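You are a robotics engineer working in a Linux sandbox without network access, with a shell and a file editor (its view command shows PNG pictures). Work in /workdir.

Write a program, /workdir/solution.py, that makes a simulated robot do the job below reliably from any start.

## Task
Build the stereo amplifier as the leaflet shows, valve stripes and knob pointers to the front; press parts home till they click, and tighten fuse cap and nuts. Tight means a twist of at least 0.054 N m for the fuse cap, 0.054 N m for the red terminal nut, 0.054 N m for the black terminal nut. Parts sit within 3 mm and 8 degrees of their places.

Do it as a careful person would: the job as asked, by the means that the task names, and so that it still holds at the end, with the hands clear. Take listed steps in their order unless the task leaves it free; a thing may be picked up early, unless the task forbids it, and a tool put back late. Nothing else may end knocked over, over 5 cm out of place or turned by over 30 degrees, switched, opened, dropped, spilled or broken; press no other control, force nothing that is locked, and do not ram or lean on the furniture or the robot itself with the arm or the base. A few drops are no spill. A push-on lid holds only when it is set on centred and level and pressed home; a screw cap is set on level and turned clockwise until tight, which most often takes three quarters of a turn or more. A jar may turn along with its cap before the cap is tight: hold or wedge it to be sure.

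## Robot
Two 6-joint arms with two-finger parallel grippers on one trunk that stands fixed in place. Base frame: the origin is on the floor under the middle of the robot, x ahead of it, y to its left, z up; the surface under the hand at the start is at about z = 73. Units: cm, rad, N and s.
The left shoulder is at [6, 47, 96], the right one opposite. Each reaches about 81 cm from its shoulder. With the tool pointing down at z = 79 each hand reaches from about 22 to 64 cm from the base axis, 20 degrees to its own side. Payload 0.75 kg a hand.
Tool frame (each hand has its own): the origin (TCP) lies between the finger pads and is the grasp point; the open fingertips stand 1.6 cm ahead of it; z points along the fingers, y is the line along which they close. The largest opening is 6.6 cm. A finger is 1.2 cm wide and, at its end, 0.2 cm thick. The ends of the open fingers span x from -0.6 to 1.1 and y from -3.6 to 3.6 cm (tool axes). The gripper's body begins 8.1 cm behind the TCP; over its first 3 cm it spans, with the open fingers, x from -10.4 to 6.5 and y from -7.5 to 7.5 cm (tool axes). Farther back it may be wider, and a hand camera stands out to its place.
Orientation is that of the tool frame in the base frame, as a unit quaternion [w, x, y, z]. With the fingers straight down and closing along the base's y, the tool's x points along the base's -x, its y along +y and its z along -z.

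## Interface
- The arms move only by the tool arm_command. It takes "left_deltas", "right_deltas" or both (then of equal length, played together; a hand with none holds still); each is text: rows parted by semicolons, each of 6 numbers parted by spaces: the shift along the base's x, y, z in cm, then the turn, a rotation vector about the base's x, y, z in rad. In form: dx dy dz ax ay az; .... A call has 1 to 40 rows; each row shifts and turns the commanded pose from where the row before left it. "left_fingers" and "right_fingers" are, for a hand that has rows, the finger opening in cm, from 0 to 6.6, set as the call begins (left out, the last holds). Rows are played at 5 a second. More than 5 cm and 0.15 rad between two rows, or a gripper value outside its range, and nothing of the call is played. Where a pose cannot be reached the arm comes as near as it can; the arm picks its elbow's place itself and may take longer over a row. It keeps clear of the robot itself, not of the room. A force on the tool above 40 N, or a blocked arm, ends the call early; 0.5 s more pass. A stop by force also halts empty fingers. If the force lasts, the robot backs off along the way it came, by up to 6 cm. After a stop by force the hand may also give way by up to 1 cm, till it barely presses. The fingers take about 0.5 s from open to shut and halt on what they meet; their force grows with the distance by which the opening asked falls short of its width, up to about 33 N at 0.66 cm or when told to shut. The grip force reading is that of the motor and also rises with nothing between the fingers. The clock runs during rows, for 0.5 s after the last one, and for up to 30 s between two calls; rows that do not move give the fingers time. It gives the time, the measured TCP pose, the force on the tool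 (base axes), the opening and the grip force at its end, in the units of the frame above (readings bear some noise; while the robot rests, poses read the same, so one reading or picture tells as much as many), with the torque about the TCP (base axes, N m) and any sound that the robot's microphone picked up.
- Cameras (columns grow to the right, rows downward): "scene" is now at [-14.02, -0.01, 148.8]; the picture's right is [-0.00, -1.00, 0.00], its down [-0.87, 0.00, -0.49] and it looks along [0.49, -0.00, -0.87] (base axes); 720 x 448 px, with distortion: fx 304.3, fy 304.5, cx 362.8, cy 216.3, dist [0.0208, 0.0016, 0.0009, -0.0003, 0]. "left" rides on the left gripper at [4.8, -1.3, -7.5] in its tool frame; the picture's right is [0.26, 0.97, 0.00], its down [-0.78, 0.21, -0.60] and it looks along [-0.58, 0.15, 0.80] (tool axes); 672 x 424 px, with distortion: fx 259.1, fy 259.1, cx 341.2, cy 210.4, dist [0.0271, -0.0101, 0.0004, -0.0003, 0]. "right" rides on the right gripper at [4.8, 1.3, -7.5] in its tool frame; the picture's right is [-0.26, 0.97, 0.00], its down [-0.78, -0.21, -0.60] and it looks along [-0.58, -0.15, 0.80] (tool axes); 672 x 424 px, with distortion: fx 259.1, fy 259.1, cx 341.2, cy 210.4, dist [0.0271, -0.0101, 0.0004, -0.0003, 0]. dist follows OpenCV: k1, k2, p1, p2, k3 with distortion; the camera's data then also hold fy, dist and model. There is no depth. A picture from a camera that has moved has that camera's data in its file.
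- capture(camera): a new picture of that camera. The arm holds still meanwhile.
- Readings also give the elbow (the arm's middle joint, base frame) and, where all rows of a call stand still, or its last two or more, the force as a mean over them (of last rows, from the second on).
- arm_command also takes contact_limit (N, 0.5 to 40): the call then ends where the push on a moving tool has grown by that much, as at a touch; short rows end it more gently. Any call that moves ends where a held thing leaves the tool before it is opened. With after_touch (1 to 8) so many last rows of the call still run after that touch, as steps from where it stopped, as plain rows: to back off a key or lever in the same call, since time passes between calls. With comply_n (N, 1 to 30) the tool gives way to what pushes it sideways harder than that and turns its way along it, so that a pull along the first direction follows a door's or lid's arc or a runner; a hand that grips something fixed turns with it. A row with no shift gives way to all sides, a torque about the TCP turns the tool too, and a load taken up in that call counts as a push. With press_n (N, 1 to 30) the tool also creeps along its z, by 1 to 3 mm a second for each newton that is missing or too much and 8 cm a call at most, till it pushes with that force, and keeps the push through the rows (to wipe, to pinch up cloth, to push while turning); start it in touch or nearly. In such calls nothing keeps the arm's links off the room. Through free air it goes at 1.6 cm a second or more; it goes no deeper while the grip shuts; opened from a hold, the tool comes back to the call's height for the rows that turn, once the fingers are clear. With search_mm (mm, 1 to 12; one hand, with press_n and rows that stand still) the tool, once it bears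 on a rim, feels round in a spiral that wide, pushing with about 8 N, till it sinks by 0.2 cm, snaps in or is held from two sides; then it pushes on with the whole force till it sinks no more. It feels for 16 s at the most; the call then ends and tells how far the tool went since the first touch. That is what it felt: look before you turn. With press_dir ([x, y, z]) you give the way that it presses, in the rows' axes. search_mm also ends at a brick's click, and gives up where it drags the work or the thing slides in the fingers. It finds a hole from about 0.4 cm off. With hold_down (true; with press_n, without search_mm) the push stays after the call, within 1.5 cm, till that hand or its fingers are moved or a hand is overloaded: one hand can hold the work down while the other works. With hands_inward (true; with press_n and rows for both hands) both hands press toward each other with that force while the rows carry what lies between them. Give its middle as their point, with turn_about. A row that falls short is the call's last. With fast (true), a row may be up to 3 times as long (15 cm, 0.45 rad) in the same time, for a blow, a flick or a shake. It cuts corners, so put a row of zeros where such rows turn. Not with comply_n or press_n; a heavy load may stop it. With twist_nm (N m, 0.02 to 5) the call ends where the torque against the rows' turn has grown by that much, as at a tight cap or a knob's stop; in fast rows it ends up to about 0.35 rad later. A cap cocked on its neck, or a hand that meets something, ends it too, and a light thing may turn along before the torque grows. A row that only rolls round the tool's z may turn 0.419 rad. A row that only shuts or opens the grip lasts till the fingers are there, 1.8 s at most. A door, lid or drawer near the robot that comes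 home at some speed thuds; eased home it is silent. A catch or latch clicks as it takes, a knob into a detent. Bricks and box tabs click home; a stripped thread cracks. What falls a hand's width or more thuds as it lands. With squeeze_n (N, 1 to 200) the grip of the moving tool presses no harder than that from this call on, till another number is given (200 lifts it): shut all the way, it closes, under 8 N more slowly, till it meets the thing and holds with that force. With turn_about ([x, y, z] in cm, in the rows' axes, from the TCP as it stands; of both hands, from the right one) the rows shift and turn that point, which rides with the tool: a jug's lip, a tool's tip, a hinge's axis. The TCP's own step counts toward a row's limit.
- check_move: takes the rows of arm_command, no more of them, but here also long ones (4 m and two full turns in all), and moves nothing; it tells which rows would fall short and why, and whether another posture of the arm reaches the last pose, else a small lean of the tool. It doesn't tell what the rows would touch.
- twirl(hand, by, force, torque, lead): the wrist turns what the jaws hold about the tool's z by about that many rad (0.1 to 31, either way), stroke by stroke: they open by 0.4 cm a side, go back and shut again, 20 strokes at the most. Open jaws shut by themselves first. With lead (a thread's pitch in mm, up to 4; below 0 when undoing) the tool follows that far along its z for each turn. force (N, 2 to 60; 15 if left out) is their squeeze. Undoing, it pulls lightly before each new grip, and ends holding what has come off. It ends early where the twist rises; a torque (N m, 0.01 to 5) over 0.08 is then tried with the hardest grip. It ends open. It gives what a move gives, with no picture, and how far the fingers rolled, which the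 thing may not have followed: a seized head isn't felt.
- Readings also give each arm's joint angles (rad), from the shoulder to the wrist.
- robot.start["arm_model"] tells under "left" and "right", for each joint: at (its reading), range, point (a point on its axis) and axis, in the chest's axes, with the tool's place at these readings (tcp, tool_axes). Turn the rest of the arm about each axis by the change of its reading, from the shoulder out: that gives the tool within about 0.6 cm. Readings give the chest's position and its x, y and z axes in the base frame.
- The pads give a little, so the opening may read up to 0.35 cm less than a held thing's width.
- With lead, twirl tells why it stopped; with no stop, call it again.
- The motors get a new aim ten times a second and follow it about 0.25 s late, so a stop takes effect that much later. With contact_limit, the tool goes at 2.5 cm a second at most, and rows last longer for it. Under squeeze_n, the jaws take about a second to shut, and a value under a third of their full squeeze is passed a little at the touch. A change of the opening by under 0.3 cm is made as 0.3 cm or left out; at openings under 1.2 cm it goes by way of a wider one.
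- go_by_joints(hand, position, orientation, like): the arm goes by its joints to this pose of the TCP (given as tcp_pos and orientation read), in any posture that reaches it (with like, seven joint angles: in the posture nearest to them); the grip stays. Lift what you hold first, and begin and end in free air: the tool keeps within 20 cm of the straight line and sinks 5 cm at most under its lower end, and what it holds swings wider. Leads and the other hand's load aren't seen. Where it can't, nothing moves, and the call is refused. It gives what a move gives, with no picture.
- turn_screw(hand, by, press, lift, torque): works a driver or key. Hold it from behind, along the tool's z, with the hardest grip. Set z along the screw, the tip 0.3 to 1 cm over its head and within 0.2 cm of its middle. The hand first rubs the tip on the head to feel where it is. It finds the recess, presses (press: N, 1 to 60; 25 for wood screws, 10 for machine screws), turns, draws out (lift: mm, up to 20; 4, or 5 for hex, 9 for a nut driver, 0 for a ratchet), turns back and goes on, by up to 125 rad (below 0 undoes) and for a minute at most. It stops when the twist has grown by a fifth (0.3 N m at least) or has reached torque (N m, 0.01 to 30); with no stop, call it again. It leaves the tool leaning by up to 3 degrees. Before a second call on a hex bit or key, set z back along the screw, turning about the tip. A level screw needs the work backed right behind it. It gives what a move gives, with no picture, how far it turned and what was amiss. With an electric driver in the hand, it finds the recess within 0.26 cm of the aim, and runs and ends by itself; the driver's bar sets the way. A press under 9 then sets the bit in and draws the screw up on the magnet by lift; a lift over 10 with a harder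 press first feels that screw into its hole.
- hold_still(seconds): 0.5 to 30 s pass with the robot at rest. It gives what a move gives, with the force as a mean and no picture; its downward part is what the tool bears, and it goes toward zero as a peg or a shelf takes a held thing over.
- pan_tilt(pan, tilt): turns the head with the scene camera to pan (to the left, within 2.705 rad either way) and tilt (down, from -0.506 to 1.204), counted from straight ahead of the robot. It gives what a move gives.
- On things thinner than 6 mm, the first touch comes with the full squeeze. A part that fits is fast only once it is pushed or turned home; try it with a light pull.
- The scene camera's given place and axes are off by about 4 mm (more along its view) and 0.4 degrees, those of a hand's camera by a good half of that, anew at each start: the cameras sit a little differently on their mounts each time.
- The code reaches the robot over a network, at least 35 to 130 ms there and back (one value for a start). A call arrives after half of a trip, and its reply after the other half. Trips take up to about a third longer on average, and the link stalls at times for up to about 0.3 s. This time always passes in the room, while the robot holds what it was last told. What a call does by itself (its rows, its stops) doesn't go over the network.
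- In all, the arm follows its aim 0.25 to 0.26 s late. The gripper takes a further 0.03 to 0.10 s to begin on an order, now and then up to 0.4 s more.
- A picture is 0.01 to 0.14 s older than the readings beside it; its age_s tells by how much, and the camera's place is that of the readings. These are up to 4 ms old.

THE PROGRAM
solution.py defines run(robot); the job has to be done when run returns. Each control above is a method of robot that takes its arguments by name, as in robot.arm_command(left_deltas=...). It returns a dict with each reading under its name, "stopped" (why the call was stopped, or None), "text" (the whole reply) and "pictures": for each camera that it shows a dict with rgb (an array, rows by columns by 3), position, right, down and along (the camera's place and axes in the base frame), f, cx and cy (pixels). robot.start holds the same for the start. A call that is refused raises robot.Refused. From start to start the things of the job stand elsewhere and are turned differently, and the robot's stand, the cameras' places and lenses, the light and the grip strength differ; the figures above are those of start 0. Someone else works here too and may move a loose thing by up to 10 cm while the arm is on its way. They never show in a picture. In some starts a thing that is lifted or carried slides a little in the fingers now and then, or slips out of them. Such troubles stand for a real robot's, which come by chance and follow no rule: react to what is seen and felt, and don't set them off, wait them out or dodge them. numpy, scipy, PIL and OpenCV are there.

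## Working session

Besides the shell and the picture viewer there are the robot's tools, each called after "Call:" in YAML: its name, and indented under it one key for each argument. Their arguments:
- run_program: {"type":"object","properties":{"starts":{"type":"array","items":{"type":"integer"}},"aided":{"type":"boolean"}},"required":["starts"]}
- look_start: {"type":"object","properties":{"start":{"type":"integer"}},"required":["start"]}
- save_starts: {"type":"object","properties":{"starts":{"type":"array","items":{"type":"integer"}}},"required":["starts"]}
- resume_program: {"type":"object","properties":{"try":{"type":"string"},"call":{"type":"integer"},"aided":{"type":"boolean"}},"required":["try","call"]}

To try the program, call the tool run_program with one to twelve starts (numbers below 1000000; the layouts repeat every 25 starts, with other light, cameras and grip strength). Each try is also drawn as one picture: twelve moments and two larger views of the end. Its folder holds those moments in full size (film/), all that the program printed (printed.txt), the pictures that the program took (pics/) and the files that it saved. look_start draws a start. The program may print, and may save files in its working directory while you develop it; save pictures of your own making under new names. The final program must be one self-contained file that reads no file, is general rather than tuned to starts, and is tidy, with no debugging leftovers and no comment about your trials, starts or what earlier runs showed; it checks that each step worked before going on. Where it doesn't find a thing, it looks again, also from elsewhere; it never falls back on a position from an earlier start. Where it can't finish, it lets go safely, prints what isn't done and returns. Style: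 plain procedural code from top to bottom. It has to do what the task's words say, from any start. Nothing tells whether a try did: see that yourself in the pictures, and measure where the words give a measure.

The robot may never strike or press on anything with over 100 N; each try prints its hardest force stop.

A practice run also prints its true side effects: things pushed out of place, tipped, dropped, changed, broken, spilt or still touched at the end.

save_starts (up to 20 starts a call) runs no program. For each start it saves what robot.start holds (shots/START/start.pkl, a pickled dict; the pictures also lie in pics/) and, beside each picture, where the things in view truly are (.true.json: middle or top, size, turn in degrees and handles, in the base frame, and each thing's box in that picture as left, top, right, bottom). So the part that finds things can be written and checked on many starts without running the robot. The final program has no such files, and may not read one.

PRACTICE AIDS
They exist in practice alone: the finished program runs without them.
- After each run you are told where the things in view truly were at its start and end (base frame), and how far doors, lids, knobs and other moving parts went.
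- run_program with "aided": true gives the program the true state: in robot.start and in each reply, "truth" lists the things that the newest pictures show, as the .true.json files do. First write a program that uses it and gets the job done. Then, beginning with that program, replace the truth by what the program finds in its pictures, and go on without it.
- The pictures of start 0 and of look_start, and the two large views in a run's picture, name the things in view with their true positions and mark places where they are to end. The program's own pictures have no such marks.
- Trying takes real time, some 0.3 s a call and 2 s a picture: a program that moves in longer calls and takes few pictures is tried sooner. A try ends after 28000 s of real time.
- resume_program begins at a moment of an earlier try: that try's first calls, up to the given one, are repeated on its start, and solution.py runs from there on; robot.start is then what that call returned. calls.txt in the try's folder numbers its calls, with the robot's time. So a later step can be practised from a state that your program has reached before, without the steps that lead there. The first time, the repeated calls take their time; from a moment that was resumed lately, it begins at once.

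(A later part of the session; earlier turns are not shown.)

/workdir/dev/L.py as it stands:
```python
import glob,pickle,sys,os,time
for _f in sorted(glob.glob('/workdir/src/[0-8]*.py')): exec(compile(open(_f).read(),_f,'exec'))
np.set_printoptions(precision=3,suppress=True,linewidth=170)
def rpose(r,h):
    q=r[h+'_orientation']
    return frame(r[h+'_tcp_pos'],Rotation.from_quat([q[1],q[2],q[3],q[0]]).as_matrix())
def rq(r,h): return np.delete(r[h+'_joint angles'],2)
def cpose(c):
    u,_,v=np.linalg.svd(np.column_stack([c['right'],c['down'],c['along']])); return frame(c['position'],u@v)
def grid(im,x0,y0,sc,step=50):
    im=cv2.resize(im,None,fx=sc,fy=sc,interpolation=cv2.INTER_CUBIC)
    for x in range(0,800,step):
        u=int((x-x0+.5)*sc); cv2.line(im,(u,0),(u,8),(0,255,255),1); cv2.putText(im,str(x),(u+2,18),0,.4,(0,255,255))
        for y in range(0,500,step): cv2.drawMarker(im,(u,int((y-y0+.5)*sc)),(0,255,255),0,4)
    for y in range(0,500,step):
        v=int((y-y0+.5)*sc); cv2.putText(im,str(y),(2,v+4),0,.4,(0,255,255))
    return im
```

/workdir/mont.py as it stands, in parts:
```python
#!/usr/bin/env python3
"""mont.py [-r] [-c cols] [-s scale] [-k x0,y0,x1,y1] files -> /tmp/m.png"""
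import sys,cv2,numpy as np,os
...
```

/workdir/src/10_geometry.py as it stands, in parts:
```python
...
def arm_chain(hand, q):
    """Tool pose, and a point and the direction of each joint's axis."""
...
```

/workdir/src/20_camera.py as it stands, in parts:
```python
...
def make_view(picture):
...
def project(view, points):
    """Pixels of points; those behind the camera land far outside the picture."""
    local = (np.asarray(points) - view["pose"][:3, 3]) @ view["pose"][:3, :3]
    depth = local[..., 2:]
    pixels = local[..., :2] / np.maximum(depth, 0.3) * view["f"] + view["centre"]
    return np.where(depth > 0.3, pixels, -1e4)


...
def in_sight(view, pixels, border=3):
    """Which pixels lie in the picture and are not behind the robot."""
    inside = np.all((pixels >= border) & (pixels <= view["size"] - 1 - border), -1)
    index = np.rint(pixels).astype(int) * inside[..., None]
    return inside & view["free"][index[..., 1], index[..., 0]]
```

Call:
run_program:
  starts: [0,4,12]
  aided: true

```text
start 0: the program ran to its end; ended at 1026 s after 556 calls; force stops 0; side effects: none; picture: runs/005_start0/film.png
truly, at the start (base frame, cm): cartridge fuse middle [45.7, -25.5, 75.6], turned -90.0 degrees; output valve middle [45.7, 49.0, 78.9], turned -115.0 degrees; rectifier valve middle [45.7, 34.0, 79.4], turned -70.0 degrees; output valve middle [45.7, 41.5, 78.9], turned -55.0 degrees; small driver valve middle [46.3, -8.9, 75.0], turned -94.0 degrees; valve shield middle [30.7, -9.1, 75.4], turned 85.0 degrees; smoothing capacitor middle [34.8, 33.1, 75.5], turned -105.0 degrees; output transformer middle [32.0, 53.2, 76.6], turned 86.0 degrees; pointer knob middle [27.7, 43.5, 75.0], turned -50.0 degrees; small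 driver valve middle [45.7, -19.5, 77.3], turned -120.0 degrees; valve shield middle [24.5, -15.9, 75.4], turned -178.0 degrees; smoothing capacitor middle [24.8, 21.7, 75.5], turned 51.0 degrees; output transformer middle [55.9, -29.9, 76.0], turned -7.0 degrees; pointer knob middle [27.7, 35.5, 75.0], turned -145.0 degrees; red terminal nut middle [24.2, -10.8, 74.8], turned -72.0 degrees; fuse cap middle [24.0, -6.5, 75.0], turned 162.0 degrees
truly, at the end (base frame, cm): output valve middle [45.7, 49.0, 78.9], turned -115.0 degrees; rectifier valve middle [45.7, 34.0, 79.4], turned -70.0 degrees; output valve middle [45.7, 41.5, 78.9], turned -55.0 degrees; small driver valve middle [46.3, -8.9, 75.0], turned -94.0 degrees; valve shield middle [30.7, -9.1, 75.4], turned 85.0 degrees; smoothing capacitor middle [34.8, 33.1, 75.5], turned -105.0 degrees; output transformer middle [32.0, 53.2, 76.6], turned 86.0 degrees; pointer knob middle [27.7, 43.5, 75.0], turned -50.0 degrees; small driver valve middle [45.7, -19.5, 77.3], turned -120.0 degrees; valve shield middle [24.5, -15.9, 75.4], turned -178.0 degrees; smoothing capacitor middle [24.8, 21.7, 75.5], turned 51.0 degrees; output transformer middle [55.9, -29.9, 76.0], turned -7.0 degrees; pointer knob middle [27.7, 35.5, 75.0], turned -145.0 degrees; red terminal nut middle [24.2, -10.8, 74.8], turned -72.0 degrees; fuse cap middle [24.0, -6.5, 75.0], turned 162.0 degrees; pilot lamp jewel middle [22.2, -23.9, 74.9], turned -17.0 degrees

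start 4: the program ran to its end; ended at 927 s after 509 calls; force stops 0; side effects: none; picture: runs/005_start4/film.png
truly, at the start (base frame, cm): cartridge fuse middle [55.7, -35.5, 75.6], turned -90.0 degrees; output valve middle [55.7, 39.0, 78.9], turned -115.0 degrees; rectifier valve middle [55.7, 24.0, 79.4], turned -70.0 degrees; output valve middle [55.7, 31.5, 78.9], turned -55.0 degrees; small driver valve middle [55.7, -23.0, 77.3], turned -75.0 degrees; valve shield middle [34.8, -9.9, 75.4], turned -137.0 degrees; smoothing capacitor middle [35.4, 4.4, 75.5], turned 72.0 degrees; output transformer middle [46.5, 44.5, 76.6], turned 90.0 degrees; pointer knob middle [36.6, 32.0, 75.0], turned 175.0 degrees; small driver valve middle [55.7, -29.5, 77.3], turned -120.0 degrees; valve shield middle [35.2, -19.5, 75.4], turned -57.0 degrees; smoothing capacitor middle [44.9, 22.1, 75.5], turned -69.0 degrees; output transformer middle [64.4, -40.7, 76.3], turned 0.0 degrees; pointer knob middle [37.7, 25.5, 75.0], turned -145.0 degrees; red terminal nut middle [51.4, -34.0, 74.8], turned 66.0 degrees; black terminal nut middle [34.0, -48.1, 73.8], turned 135.0 degrees
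truly, at the end (base frame, cm): cartridge fuse middle [55.7, -35.5, 75.6], turned -90.0 degrees; output valve middle [55.7, 39.0, 78.9], turned -115.0 degrees; rectifier valve middle [55.7, 24.0, 79.4], turned -70.0 degrees; output valve middle [55.7, 31.5, 78.9], turned -55.0 degrees; small driver valve middle [55.7, -23.0, 77.3], turned -75.0 degrees; valve shield middle [34.8, -9.9, 75.4], turned -137.0 degrees; smoothing capacitor middle [35.4, 4.4, 75.5], turned 72.0 degrees; output transformer middle [46.5, 44.5, 76.6], turned 90.0 degrees; pointer knob middle [36.6, 32.0, 75.0], turned 175.0 degrees; small driver valve middle [55.7, -29.5, 77.3], turned -120.0 degrees; valve shield middle [35.2, -19.5, 75.4], turned -57.0 degrees; smoothing capacitor middle [44.9, 22.1, 75.5], turned -69.0 degrees; output transformer middle [64.4, -40.7, 76.3], turned 0.0 degrees; pointer knob middle [37.7, 25.5, 75.0], turned -145.0 degrees; red terminal nut middle [51.4, -34.0, 74.8], turned 66.0 degrees; black terminal nut middle [34.0, -48.1, 73.8], turned 135.0 degrees

start 12: the program ran to its end; ended at 810 s after 455 calls; force stops 0; side effects: none; picture: runs/005_start12/film.png
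truly, at the start (base frame, cm): cartridge fuse middle [60.7, -35.5, 75.6], turned -90.0 degrees; output valve middle [60.7, 39.0, 78.9], turned -115.0 degrees; rectifier valve middle [60.7, 24.0, 79.4], turned -70.0 degrees; output valve middle [60.7, 31.5, 78.9], turned -55.0 degrees; small driver valve middle [60.7, -23.0, 77.3], turned -75.0 degrees; valve shield middle [39.3, -4.3, 75.4], turned -94.0 degrees; smoothing capacitor middle [44.0, 20.1, 75.5], turned 16.0 degrees; output transformer middle [40.8, 41.4, 76.6], turned 38.0 degrees; pointer knob middle [42.7, 33.5, 75.0], turned -50.0 degrees; small driver valve middle [60.7, -29.5, 77.3], turned -120.0 degrees; valve shield middle [56.3, -33.3, 75.4], turned 22.0 degrees; smoothing capacitor middle [51.7, 22.5, 76.9], turned -90.0 degrees; output transformer middle [58.9, -47.6, 76.0], turned -101.0 degrees; pointer knob middle [42.7, 25.5, 75.0], turned -145.0 degrees; red terminal nut middle [39.8, -29.9, 74.8], turned 159.0 degrees; black terminal nut middle [35.7, -42.2, 74.8], turned 112.0 degrees
truly, at the end (base frame, cm): cartridge fuse middle [60.7, -35.5, 75.6], turned -90.0 degrees; output valve middle [60.7, 39.0, 78.9], turned -115.0 degrees; rectifier valve middle [60.7, 24.0, 79.4], turned -70.0 degrees; output valve middle [60.7, 31.5, 78.9], turned -55.0 degrees; small driver valve middle [60.7, -23.0, 77.3], turned -75.0 degrees; valve shield middle [39.3, -4.7, 75.4], turned -91.0 degrees; smoothing capacitor middle [44.3, 20.2, 75.5], turned 16.0 degrees; output transformer middle [40.8, 41.4, 76.6], turned 38.0 degrees; pointer knob middle [42.7, 33.5, 75.0], turned -50.0 degrees; small driver valve middle [60.7, -29.5, 77.3], turned -120.0 degrees; valve shield middle [56.3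, -33.3, 75.4], turned 22.0 degrees; smoothing capacitor middle [51.7, 22.5, 76.9], turned -90.0 degrees; output transformer middle [58.9, -47.6, 76.0], turned -101.0 degrees; pointer knob middle [42.7, 25.5, 75.0], turned -145.0 degrees; red terminal nut middle [39.8, -29.9, 74.8], turned 159.0 degrees; black terminal nut middle [39.1, -35.7, 74.8], turned 105.0 degrees
```

```bash
cd /workdir/dev && cat > kin2.py <<'E'
from L import *
for s,h in ((4,'left'),(12,'right')):
    L=pickle.load(open(f'/workdir/runs/005_start{s}/log.pkl','rb'))
    G=[e for e in L if e[0]=='go' and e[1]==h][1:42]
    q0=G[0][2]
    for e in (G if s==4 else G[:28:2]):
        q=rq(e[4],h);T,P,A=arm_chain(h,q)
        J=np.c_[np.cross(A,T[:3,3]-P)/100,A]
        print(np.round((e[2]-q0)*1e3).astype(int),np.round((e[2]-q)*1e3).astype(int),(J@np.r_[e[4][h+'_force'],e[4][h+'_torque']]).round(2))
E
python3 kin2.py
cat > crops.py <<'E'
from L import *
import collections
out=collections.defaultdict(list)
for s in (0,4,12):
    L=pickle.load(open(f'/workdir/runs/005_start{s}/log.pkl','rb'))
    for i,e in enumerate(L):
        if e[0]=='cap' and e[1]!='scene':
            ts=[e[5]] if isinstance(e[5],dict) else []
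            ts+=[t for t in e[3] if t['name'] in('pilot lamp jewel','fuse cap')]
            for t in ts:
                v=make_view(e[2]);u=project(v,t['centre']);d=np.linalg.norm(v['pose'][:3,3]-t['centre'])
                if d>19 or not in_sight(v,u,20): continue
                r=int(259*max(t['size'])*.6/d+22)
                im=cv2.getRectSubPix(v['image'].astype('uint8'),(2*r,2*r),tuple(u))[::-1,::-1,::-1]
                im=cv2.resize(im,(240,240),interpolation=cv2.INTER_CUBIC);cv2.putText(im,f'{s}:{i}',(2,12),0,.4,(0,255,255))
                out[t['name']].append(im)
pickle.dump(dict(out),open('/tmp/crops.pkl','wb'))
print({k:len(v) for k,v in out.items()})
def sheet(names,f):
    rows=[]
    for n in names:
        l=out[n];l=[l[i] for i in np.linspace(0,len(l)-1,6).round().astype(int)];rows.append(np.hstack(l))
    cv2.imwrite(f,np.vstack(rows))
N=list(out);sheet(N[:6],'/tmp/m.png');sheet(N[6:],'/tmp/m2.png')
E
python3 crops.py
```

```text
[0 0 0 0 0 0] [ 10  13   2 -21 -22  10] [-0.09  0.26  2.15 -0.1   1.6   0.01]
[0 0 0 0 0 0] [ 10  11   5 -21 -22  10] [-0.01  0.95  2.86 -0.06  1.78  0.01]
[ 5 -5  5  5  5  5] [  8   6   9 -16 -17  15] [-0.29 -0.05  0.55 -0.17  0.55 -0.02]
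[ 10 -10  10  10  10  10] [  9   1  12 -16 -12  18] [-0.48 -0.34 -1.3  -0.29 -0.71 -0.07]
[ 15 -15  15  15  15  15] [  7  -4  15 -13 -12   8] [-0.25  0.15 -0.4  -0.17 -0.54  0.01]
[ 20 -20  20  20  20  20] [  9  -9  17 -17 -17   9] [-0.25  0.13 -0.29 -0.15 -0.43 -0.02]
[ 25 -25  25  25  25  25] [  8 -14  13 -13 -12  11] [-0.41  0.04 -1.94 -0.24 -1.43 -0.06]
[ 30 -30  30  30  30  30] [ 10 -19  11 -15  -7  12] [-0.15 -0.44 -2.79 -0.08 -1.98 -0.03]
[ 35 -35  35  35  35  35] [ 10 -20  13 -17  -6  15] [ 0.19 -0.19 -2.92  0.06 -2.26 -0.04]
[ 40 -40  40  40  40  40] [  9 -25  18 -12 -15  13] [ 0.02  0.46 -1.98 -0.   -1.87 -0.01]
[ 45 -45  45  45  45  45] [  9 -25  21 -13 -19  15] [-0.21  0.53 -1.38 -0.15 -1.5  -0.02]
[ 50 -50  50  50  50  50] [  7 -21  15  -9 -14  15] [-0.27 -0.07 -2.92 -0.15 -2.13 -0.07]
[ 50 -50  50  50  50  50] [  7 -21  15  -9 -14  15] [-0.52 -0.12 -2.87 -0.2  -2.05  0.  ]
[ 50 -50  50  50  50  50] [  7 -21  15  -9 -14  15] [-0.43  0.17 -2.47 -0.17 -1.93 -0.01]
[ 40 -40  40  40  40  40] [  6 -13   5 -19 -18  13] [0.3  1.32 0.88 0.08 0.14 0.02]
[ 30 -30  30  30  30  30] [  3  -3   4 -22 -21   9] [0.24 1.29 2.33 0.13 1.23 0.02]
[ 20 -20  20  20  20  20] [  0   7   3 -20 -21   6] [-0.25  0.62  2.27 -0.13  1.56  0.02]
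[ 10 -10  10  10  10  10] [  2  14   3 -20 -21   6] [0.31 0.58 2.36 0.21 1.67 0.06]
[ 5 -5  5  5  5  5] [  1  13   4 -18 -20   5] [0.39 0.73 2.82 0.25 1.9  0.04]
[0 0 0 0 0 0] [  6  10  12 -23 -25   8] [0.11 0.48 2.36 0.09 1.5  0.05]
[-5  5 -5 -5 -5 -5] [  5  15   7 -19 -23   5] [0.55 0.26 1.95 0.3  1.51 0.02]
[-10  10 -10 -10 -10 -10] [  7  11   9 -24 -28  14] [0.25 0.56 2.95 0.16 2.04 0.04]
[-10  10 -10 -10 -10 -10] [  7  11   9 -24 -28  14] [0.29 0.85 2.8  0.21 1.78 0.04]
[ 40 -40  40  40  40  40] [  9 -20   9 -12  -6  15] [-0.49  0.32 -2.32 -0.22 -2.06 -0.04]
[-10  10 -10 -10 -10 -10] [  8  16   4 -26 -27  16] [-0.19  0.17  2.4  -0.06  1.91  0.05]
[ 40 -40  40  40  40  40] [ 13 -25  19 -14 -13  17] [-0.32  0.22 -2.7  -0.13 -2.28 -0.02]
[-20  20 -20 -20 -20 -20] [  5  11   3 -25 -21  13] [0.26 0.3  2.36 0.17 1.82 0.02]
[-20  20 -20 -20 -20 -20] [  5  11   3 -22 -17  13] [0.04 0.23 2.27 0.11 1.77 0.02]
[ 33  37 -28 -27  -1  25] [ 11  15   2 -22  -9  16] [ 0.06  0.55  2.33  0.06  1.32 -0.01]
[ 20  45 -43  -1 -16  10] [  6  14   3 -17 -22  11] [0.61 0.68 2.66 0.23 1.88 0.04]
[-46 -16 -42  47   9   1] [  0 -25   7 -14 -15   5] [ 0.4   2.06  0.96  0.03 -0.48 -0.04]
[ 48 -13  -7   2 -44 -48] [ 10 -19  14 -24 -26   7] [ 0.13 -0.37 -2.9   0.16 -1.81  0.02]
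[-19   9   8 -32 -19  27] [  4   0  15 -23 -13  16] [ 0.13 -0.6  -1.22  0.12 -0.82  0.01]
[-17  -4 -18  34 -19   9] [  7 -12   6 -18 -16   3] [ 0.12  1.84  1.63 -0.07  0.18  0.01]
[-23  27  10 -44  23  36] [  6  19  14 -23 -11  17] [ 0.48 -1.33 -1.13  0.24 -0.33 -0.04]
[ 24 -33  -1  48  34  32] [  7 -20  -2 -15 -10   5] [ 0.13  1.13 -0.33  0.01 -1.03  0.03]
[-45 -36  16 -22 -31  13] [  5 -24  18 -24 -28  12] [ 0.38  0.08 -2.58  0.24 -1.8   0.  ]
[ 46 -21  38  23  18 -39] [ 15  -5  23 -17 -18  11] [-0.25 -0.53 -1.38 -0.17 -0.93  0.01]
[ 24  -2 -14   6  50   3] [  5  13   5 -18 -14  13] [ 0.55  0.69  2.62  0.25  1.39 -0.04]
[  2 -31 -42  11 -13 -12] [  8 -18   9 -19 -23  10] [-0.14  1.08  0.1  -0.07 -0.29  0.03]
[  2 -31 -42  11 -13 -12] [  8 -18   9 -19 -23  10] [ 0.14  1.27  0.26  0.08 -0.29  0.03]
[0 0 0 0 0 0] [  4  18 -24  -3  -1   0] [-0.14  0.52  2.47 -0.06  1.73  0.03]
[ 5 -5  5  5  5  5] [  8  12 -16  -5   4   6] [ 0.35 -0.04  0.23  0.09  0.3  -0.02]
[ 15 -15  15  15  15  15] [ 4  2 -6  1  5  2] [ 0.05 -0.73 -1.14 -0.02 -0.62 -0.02]
[ 25 -25  25  25  25  25] [ 3 -8 -6 -1 10  4] [-0.15 -0.52 -2.06 -0.13 -1.4  -0.03]
[ 35 -35  35  35  35  35] [  3 -18  -3   2   6   1] [-0.41  0.26 -2.39 -0.21 -2.03 -0.01]
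[ 45 -45  45  45  45  45] [  4 -18  -5  -2  11   5] [-0.12  0.26 -2.4  -0.12 -2.03 -0.04]
[ 50 -50  50  50  50  50] [  4 -21  -2  -2   4   4] [ 0.2   0.09 -1.91  0.11 -1.61  0.  ]
[ 40 -40  40  40  40  40] [  2 -11 -12 -11  -3   3] [0.24 0.75 0.67 0.14 0.23 0.02]
[ 20 -20  20  20  20  20] [  2   9 -20 -10   0   2] [0.23 1.14 2.44 0.1  1.32 0.01]
[ 5 -5  5  5  5  5] [  1  12 -14  -9  -3  -1] [0.49 0.76 2.97 0.21 1.88 0.02]
[-5  5 -5 -5 -5 -5] [ -2  13 -19  -3  -2   2] [-0.21  0.62  2.71 -0.06  1.84 -0.  ]
[-10  10 -10 -10 -10 -10] [  0  13 -17  -8   1   7] [-0.05  0.68  2.11  0.05  1.35  0.01]
[-10  10 -10 -10 -10 -10] [ -2  13 -18  -8   0   2] [0.38 0.73 2.93 0.27 1.96 0.01]
[-20  20 -20 -20 -20 -20] [  0  14 -20 -10   0   1] [0.02 0.97 2.91 0.09 1.81 0.01]
{'output valve': 20, 'rectifier valve': 7, 'smoothing capacitor': 22, 'output transformer': 18, 'pointer knob': 24, 'fuse cap': 13, 'cartridge fuse': 9, 'small driver valve': 14, 'valve shield': 22, 'red terminal nut': 12, 'black terminal nut': 7}
```

View /tmp/m.png

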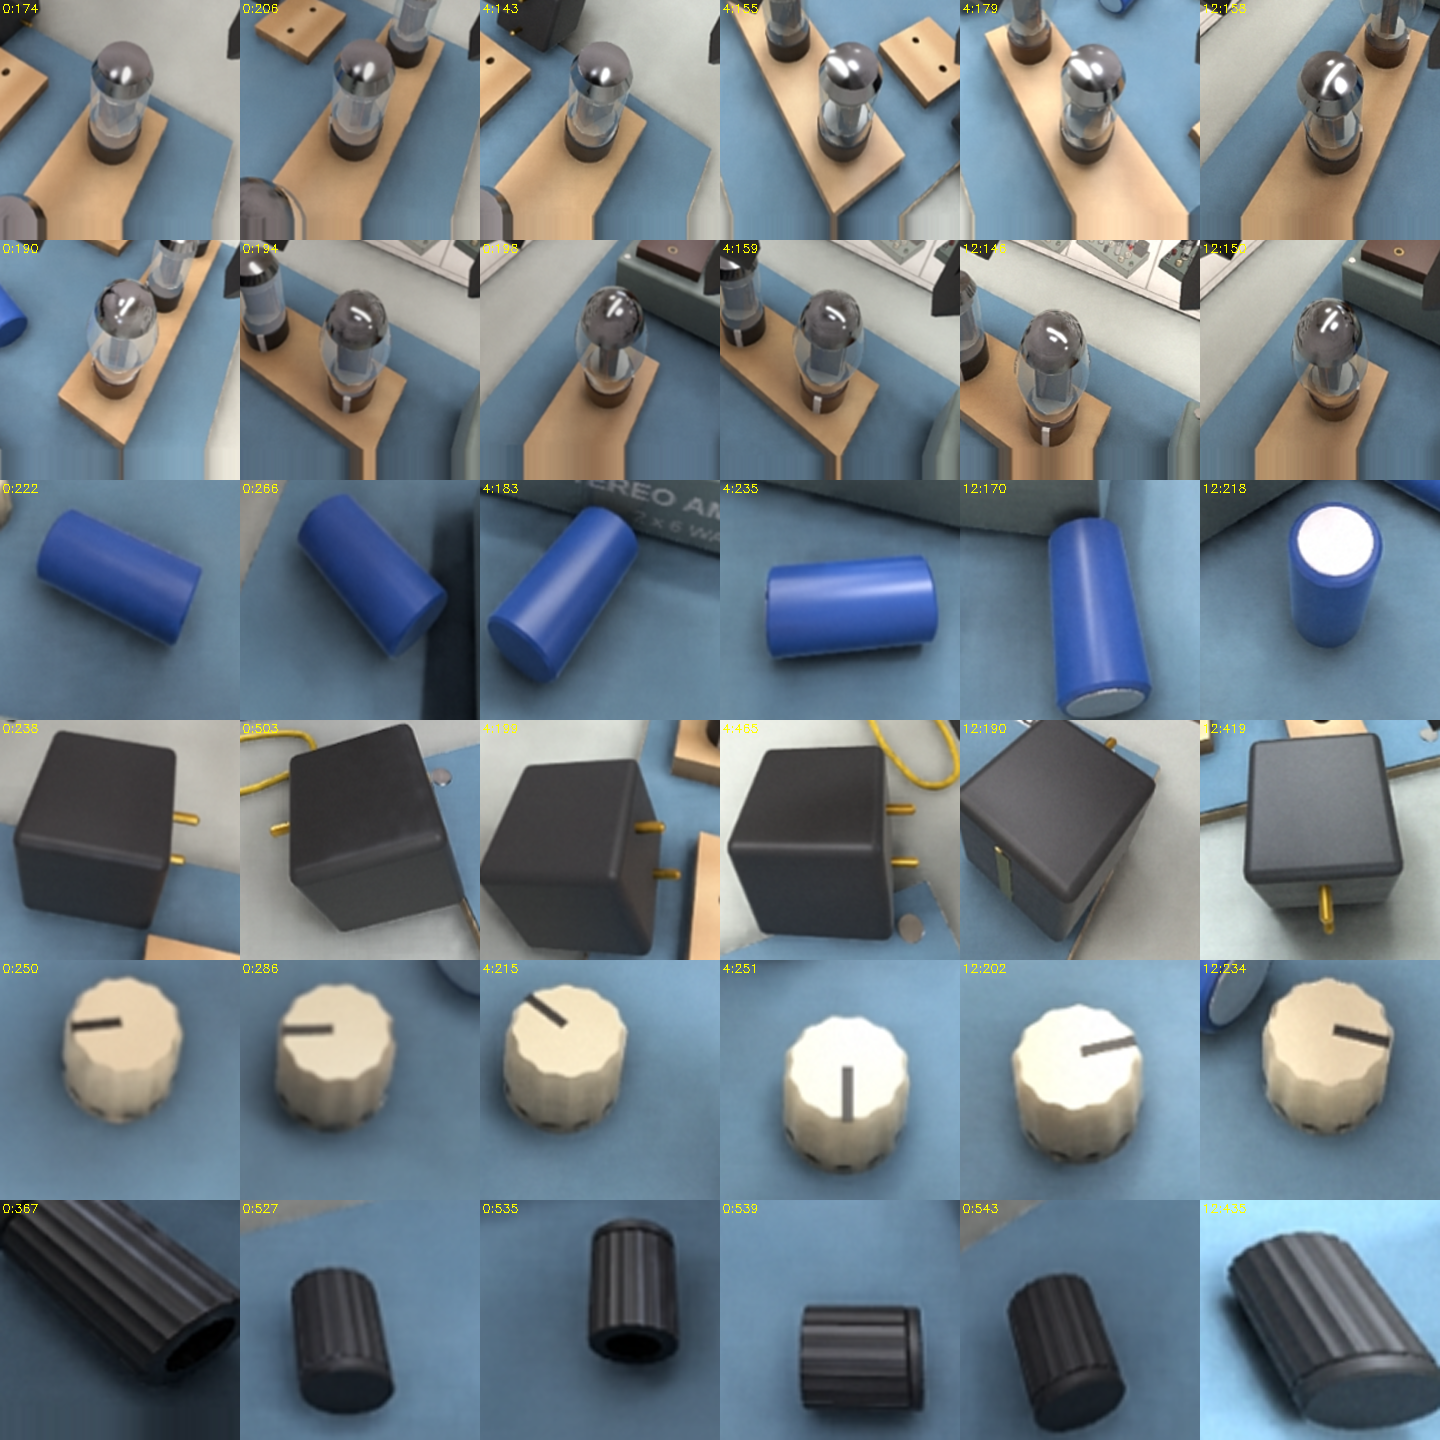

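View /tmp/m2.png

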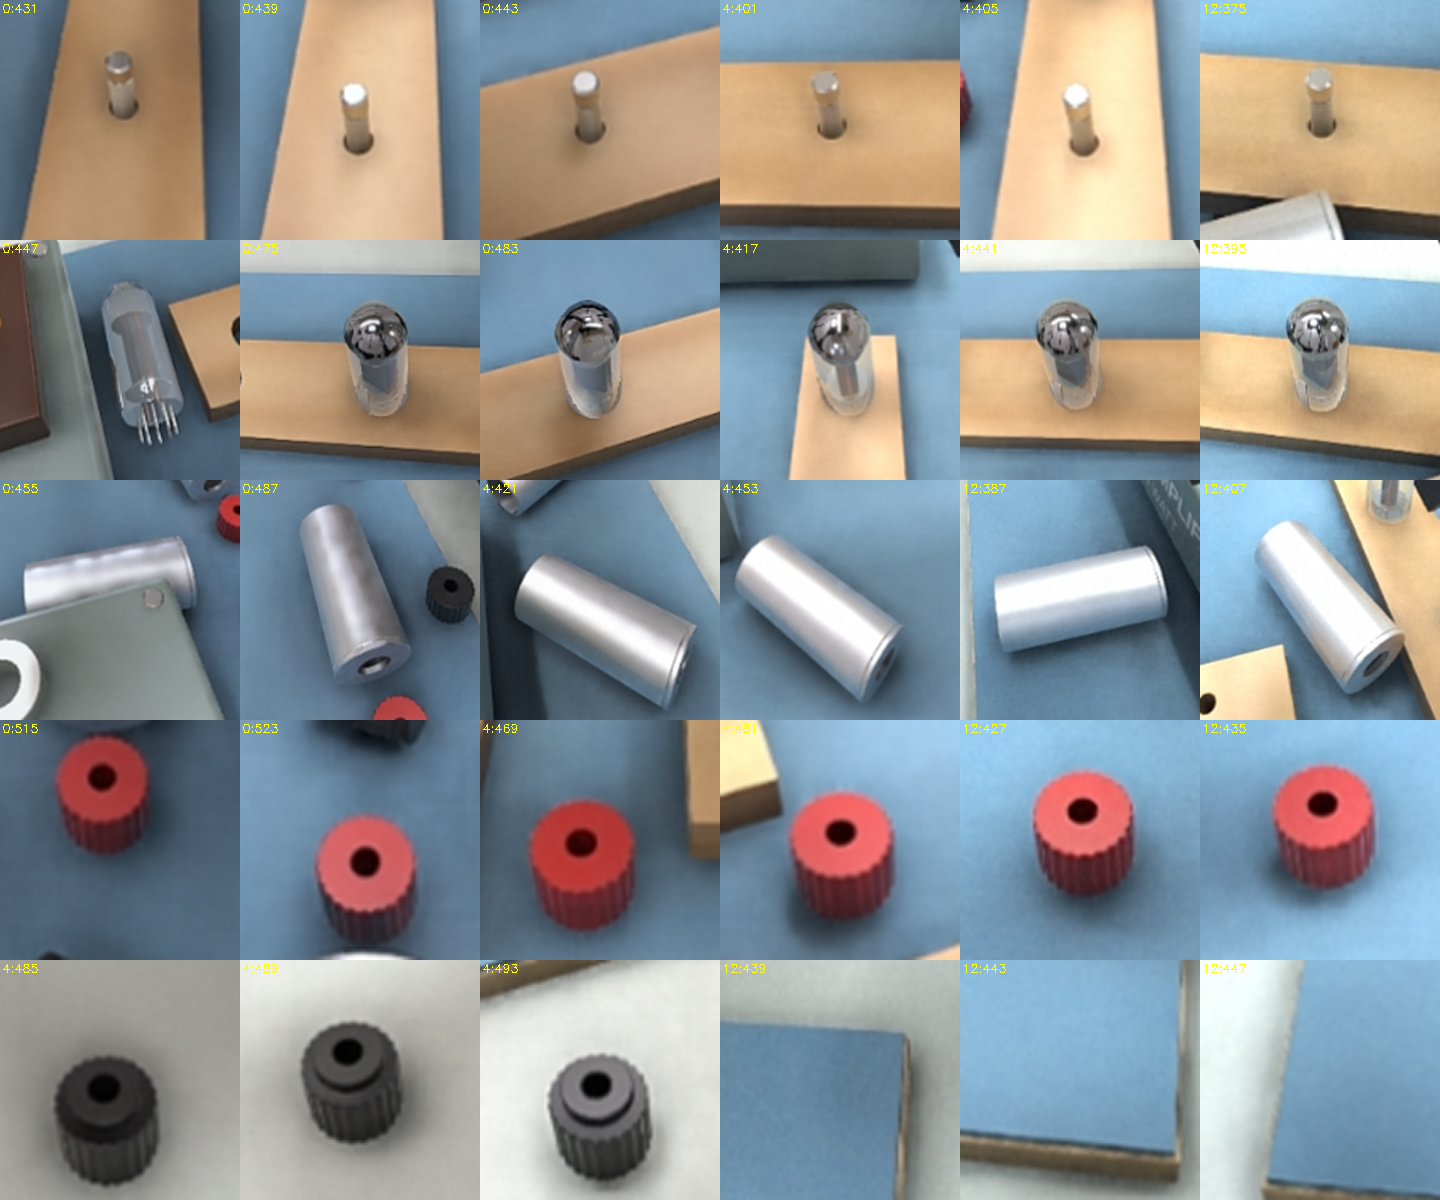

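```bash
cd /workdir/dev
cat > crops2.py <<'E'
from L import *
C={0:(39,10),4:(49,0),12:(54,0)}
F=dict(lamp=(-4.5,-15.5),tone=(-6.5,-10),fuse=(-6.5,0),post=(-4.5,15),nov=(-3,5.5),oct=(0,11),cap=(7,7),plate=(7,-13.5))
out={k:[] for k in F}
for s in C:
    L=pickle.load(open(f'/workdir/runs/005_start{s}/log.pkl','rb'))
    for i,e in enumerate(L):
        if e[0]=='cap' and e[1]!='scene':
            v=make_view(e[2])
            for k,p in F.items():
                P=np.r_[np.add(p,C[s]),78.7];u=project(v,P);d=np.linalg.norm(v['pose'][:3,3]-P)
                if not in_sight(v,u,25) or u[1]>135 or abs(u[0]-340)>150: continue
                r=int(259*(4 if k in('post','plate') else 2.6)/d+8)
                im=cv2.getRectSubPix(v['image'].astype('uint8'),(2*r,2*r),tuple(u))[::-1,::-1,::-1]
                im=cv2.resize(im,(300,300),interpolation=cv2.INTER_CUBIC);cv2.putText(im,f'{s}:{i}',(2,12),0,.4,(0,255,255))
                out[k].append((d,im))
l=[x[1] for k in F for x in sorted(out[k],key=lambda a:a[0])[:2]]
cv2.imwrite('/tmp/m.png',np.vstack([np.hstack(l[i:i+4]) for i in range(0,16,4)]))
E
python3 crops2.py
```

```text
(no output)
```

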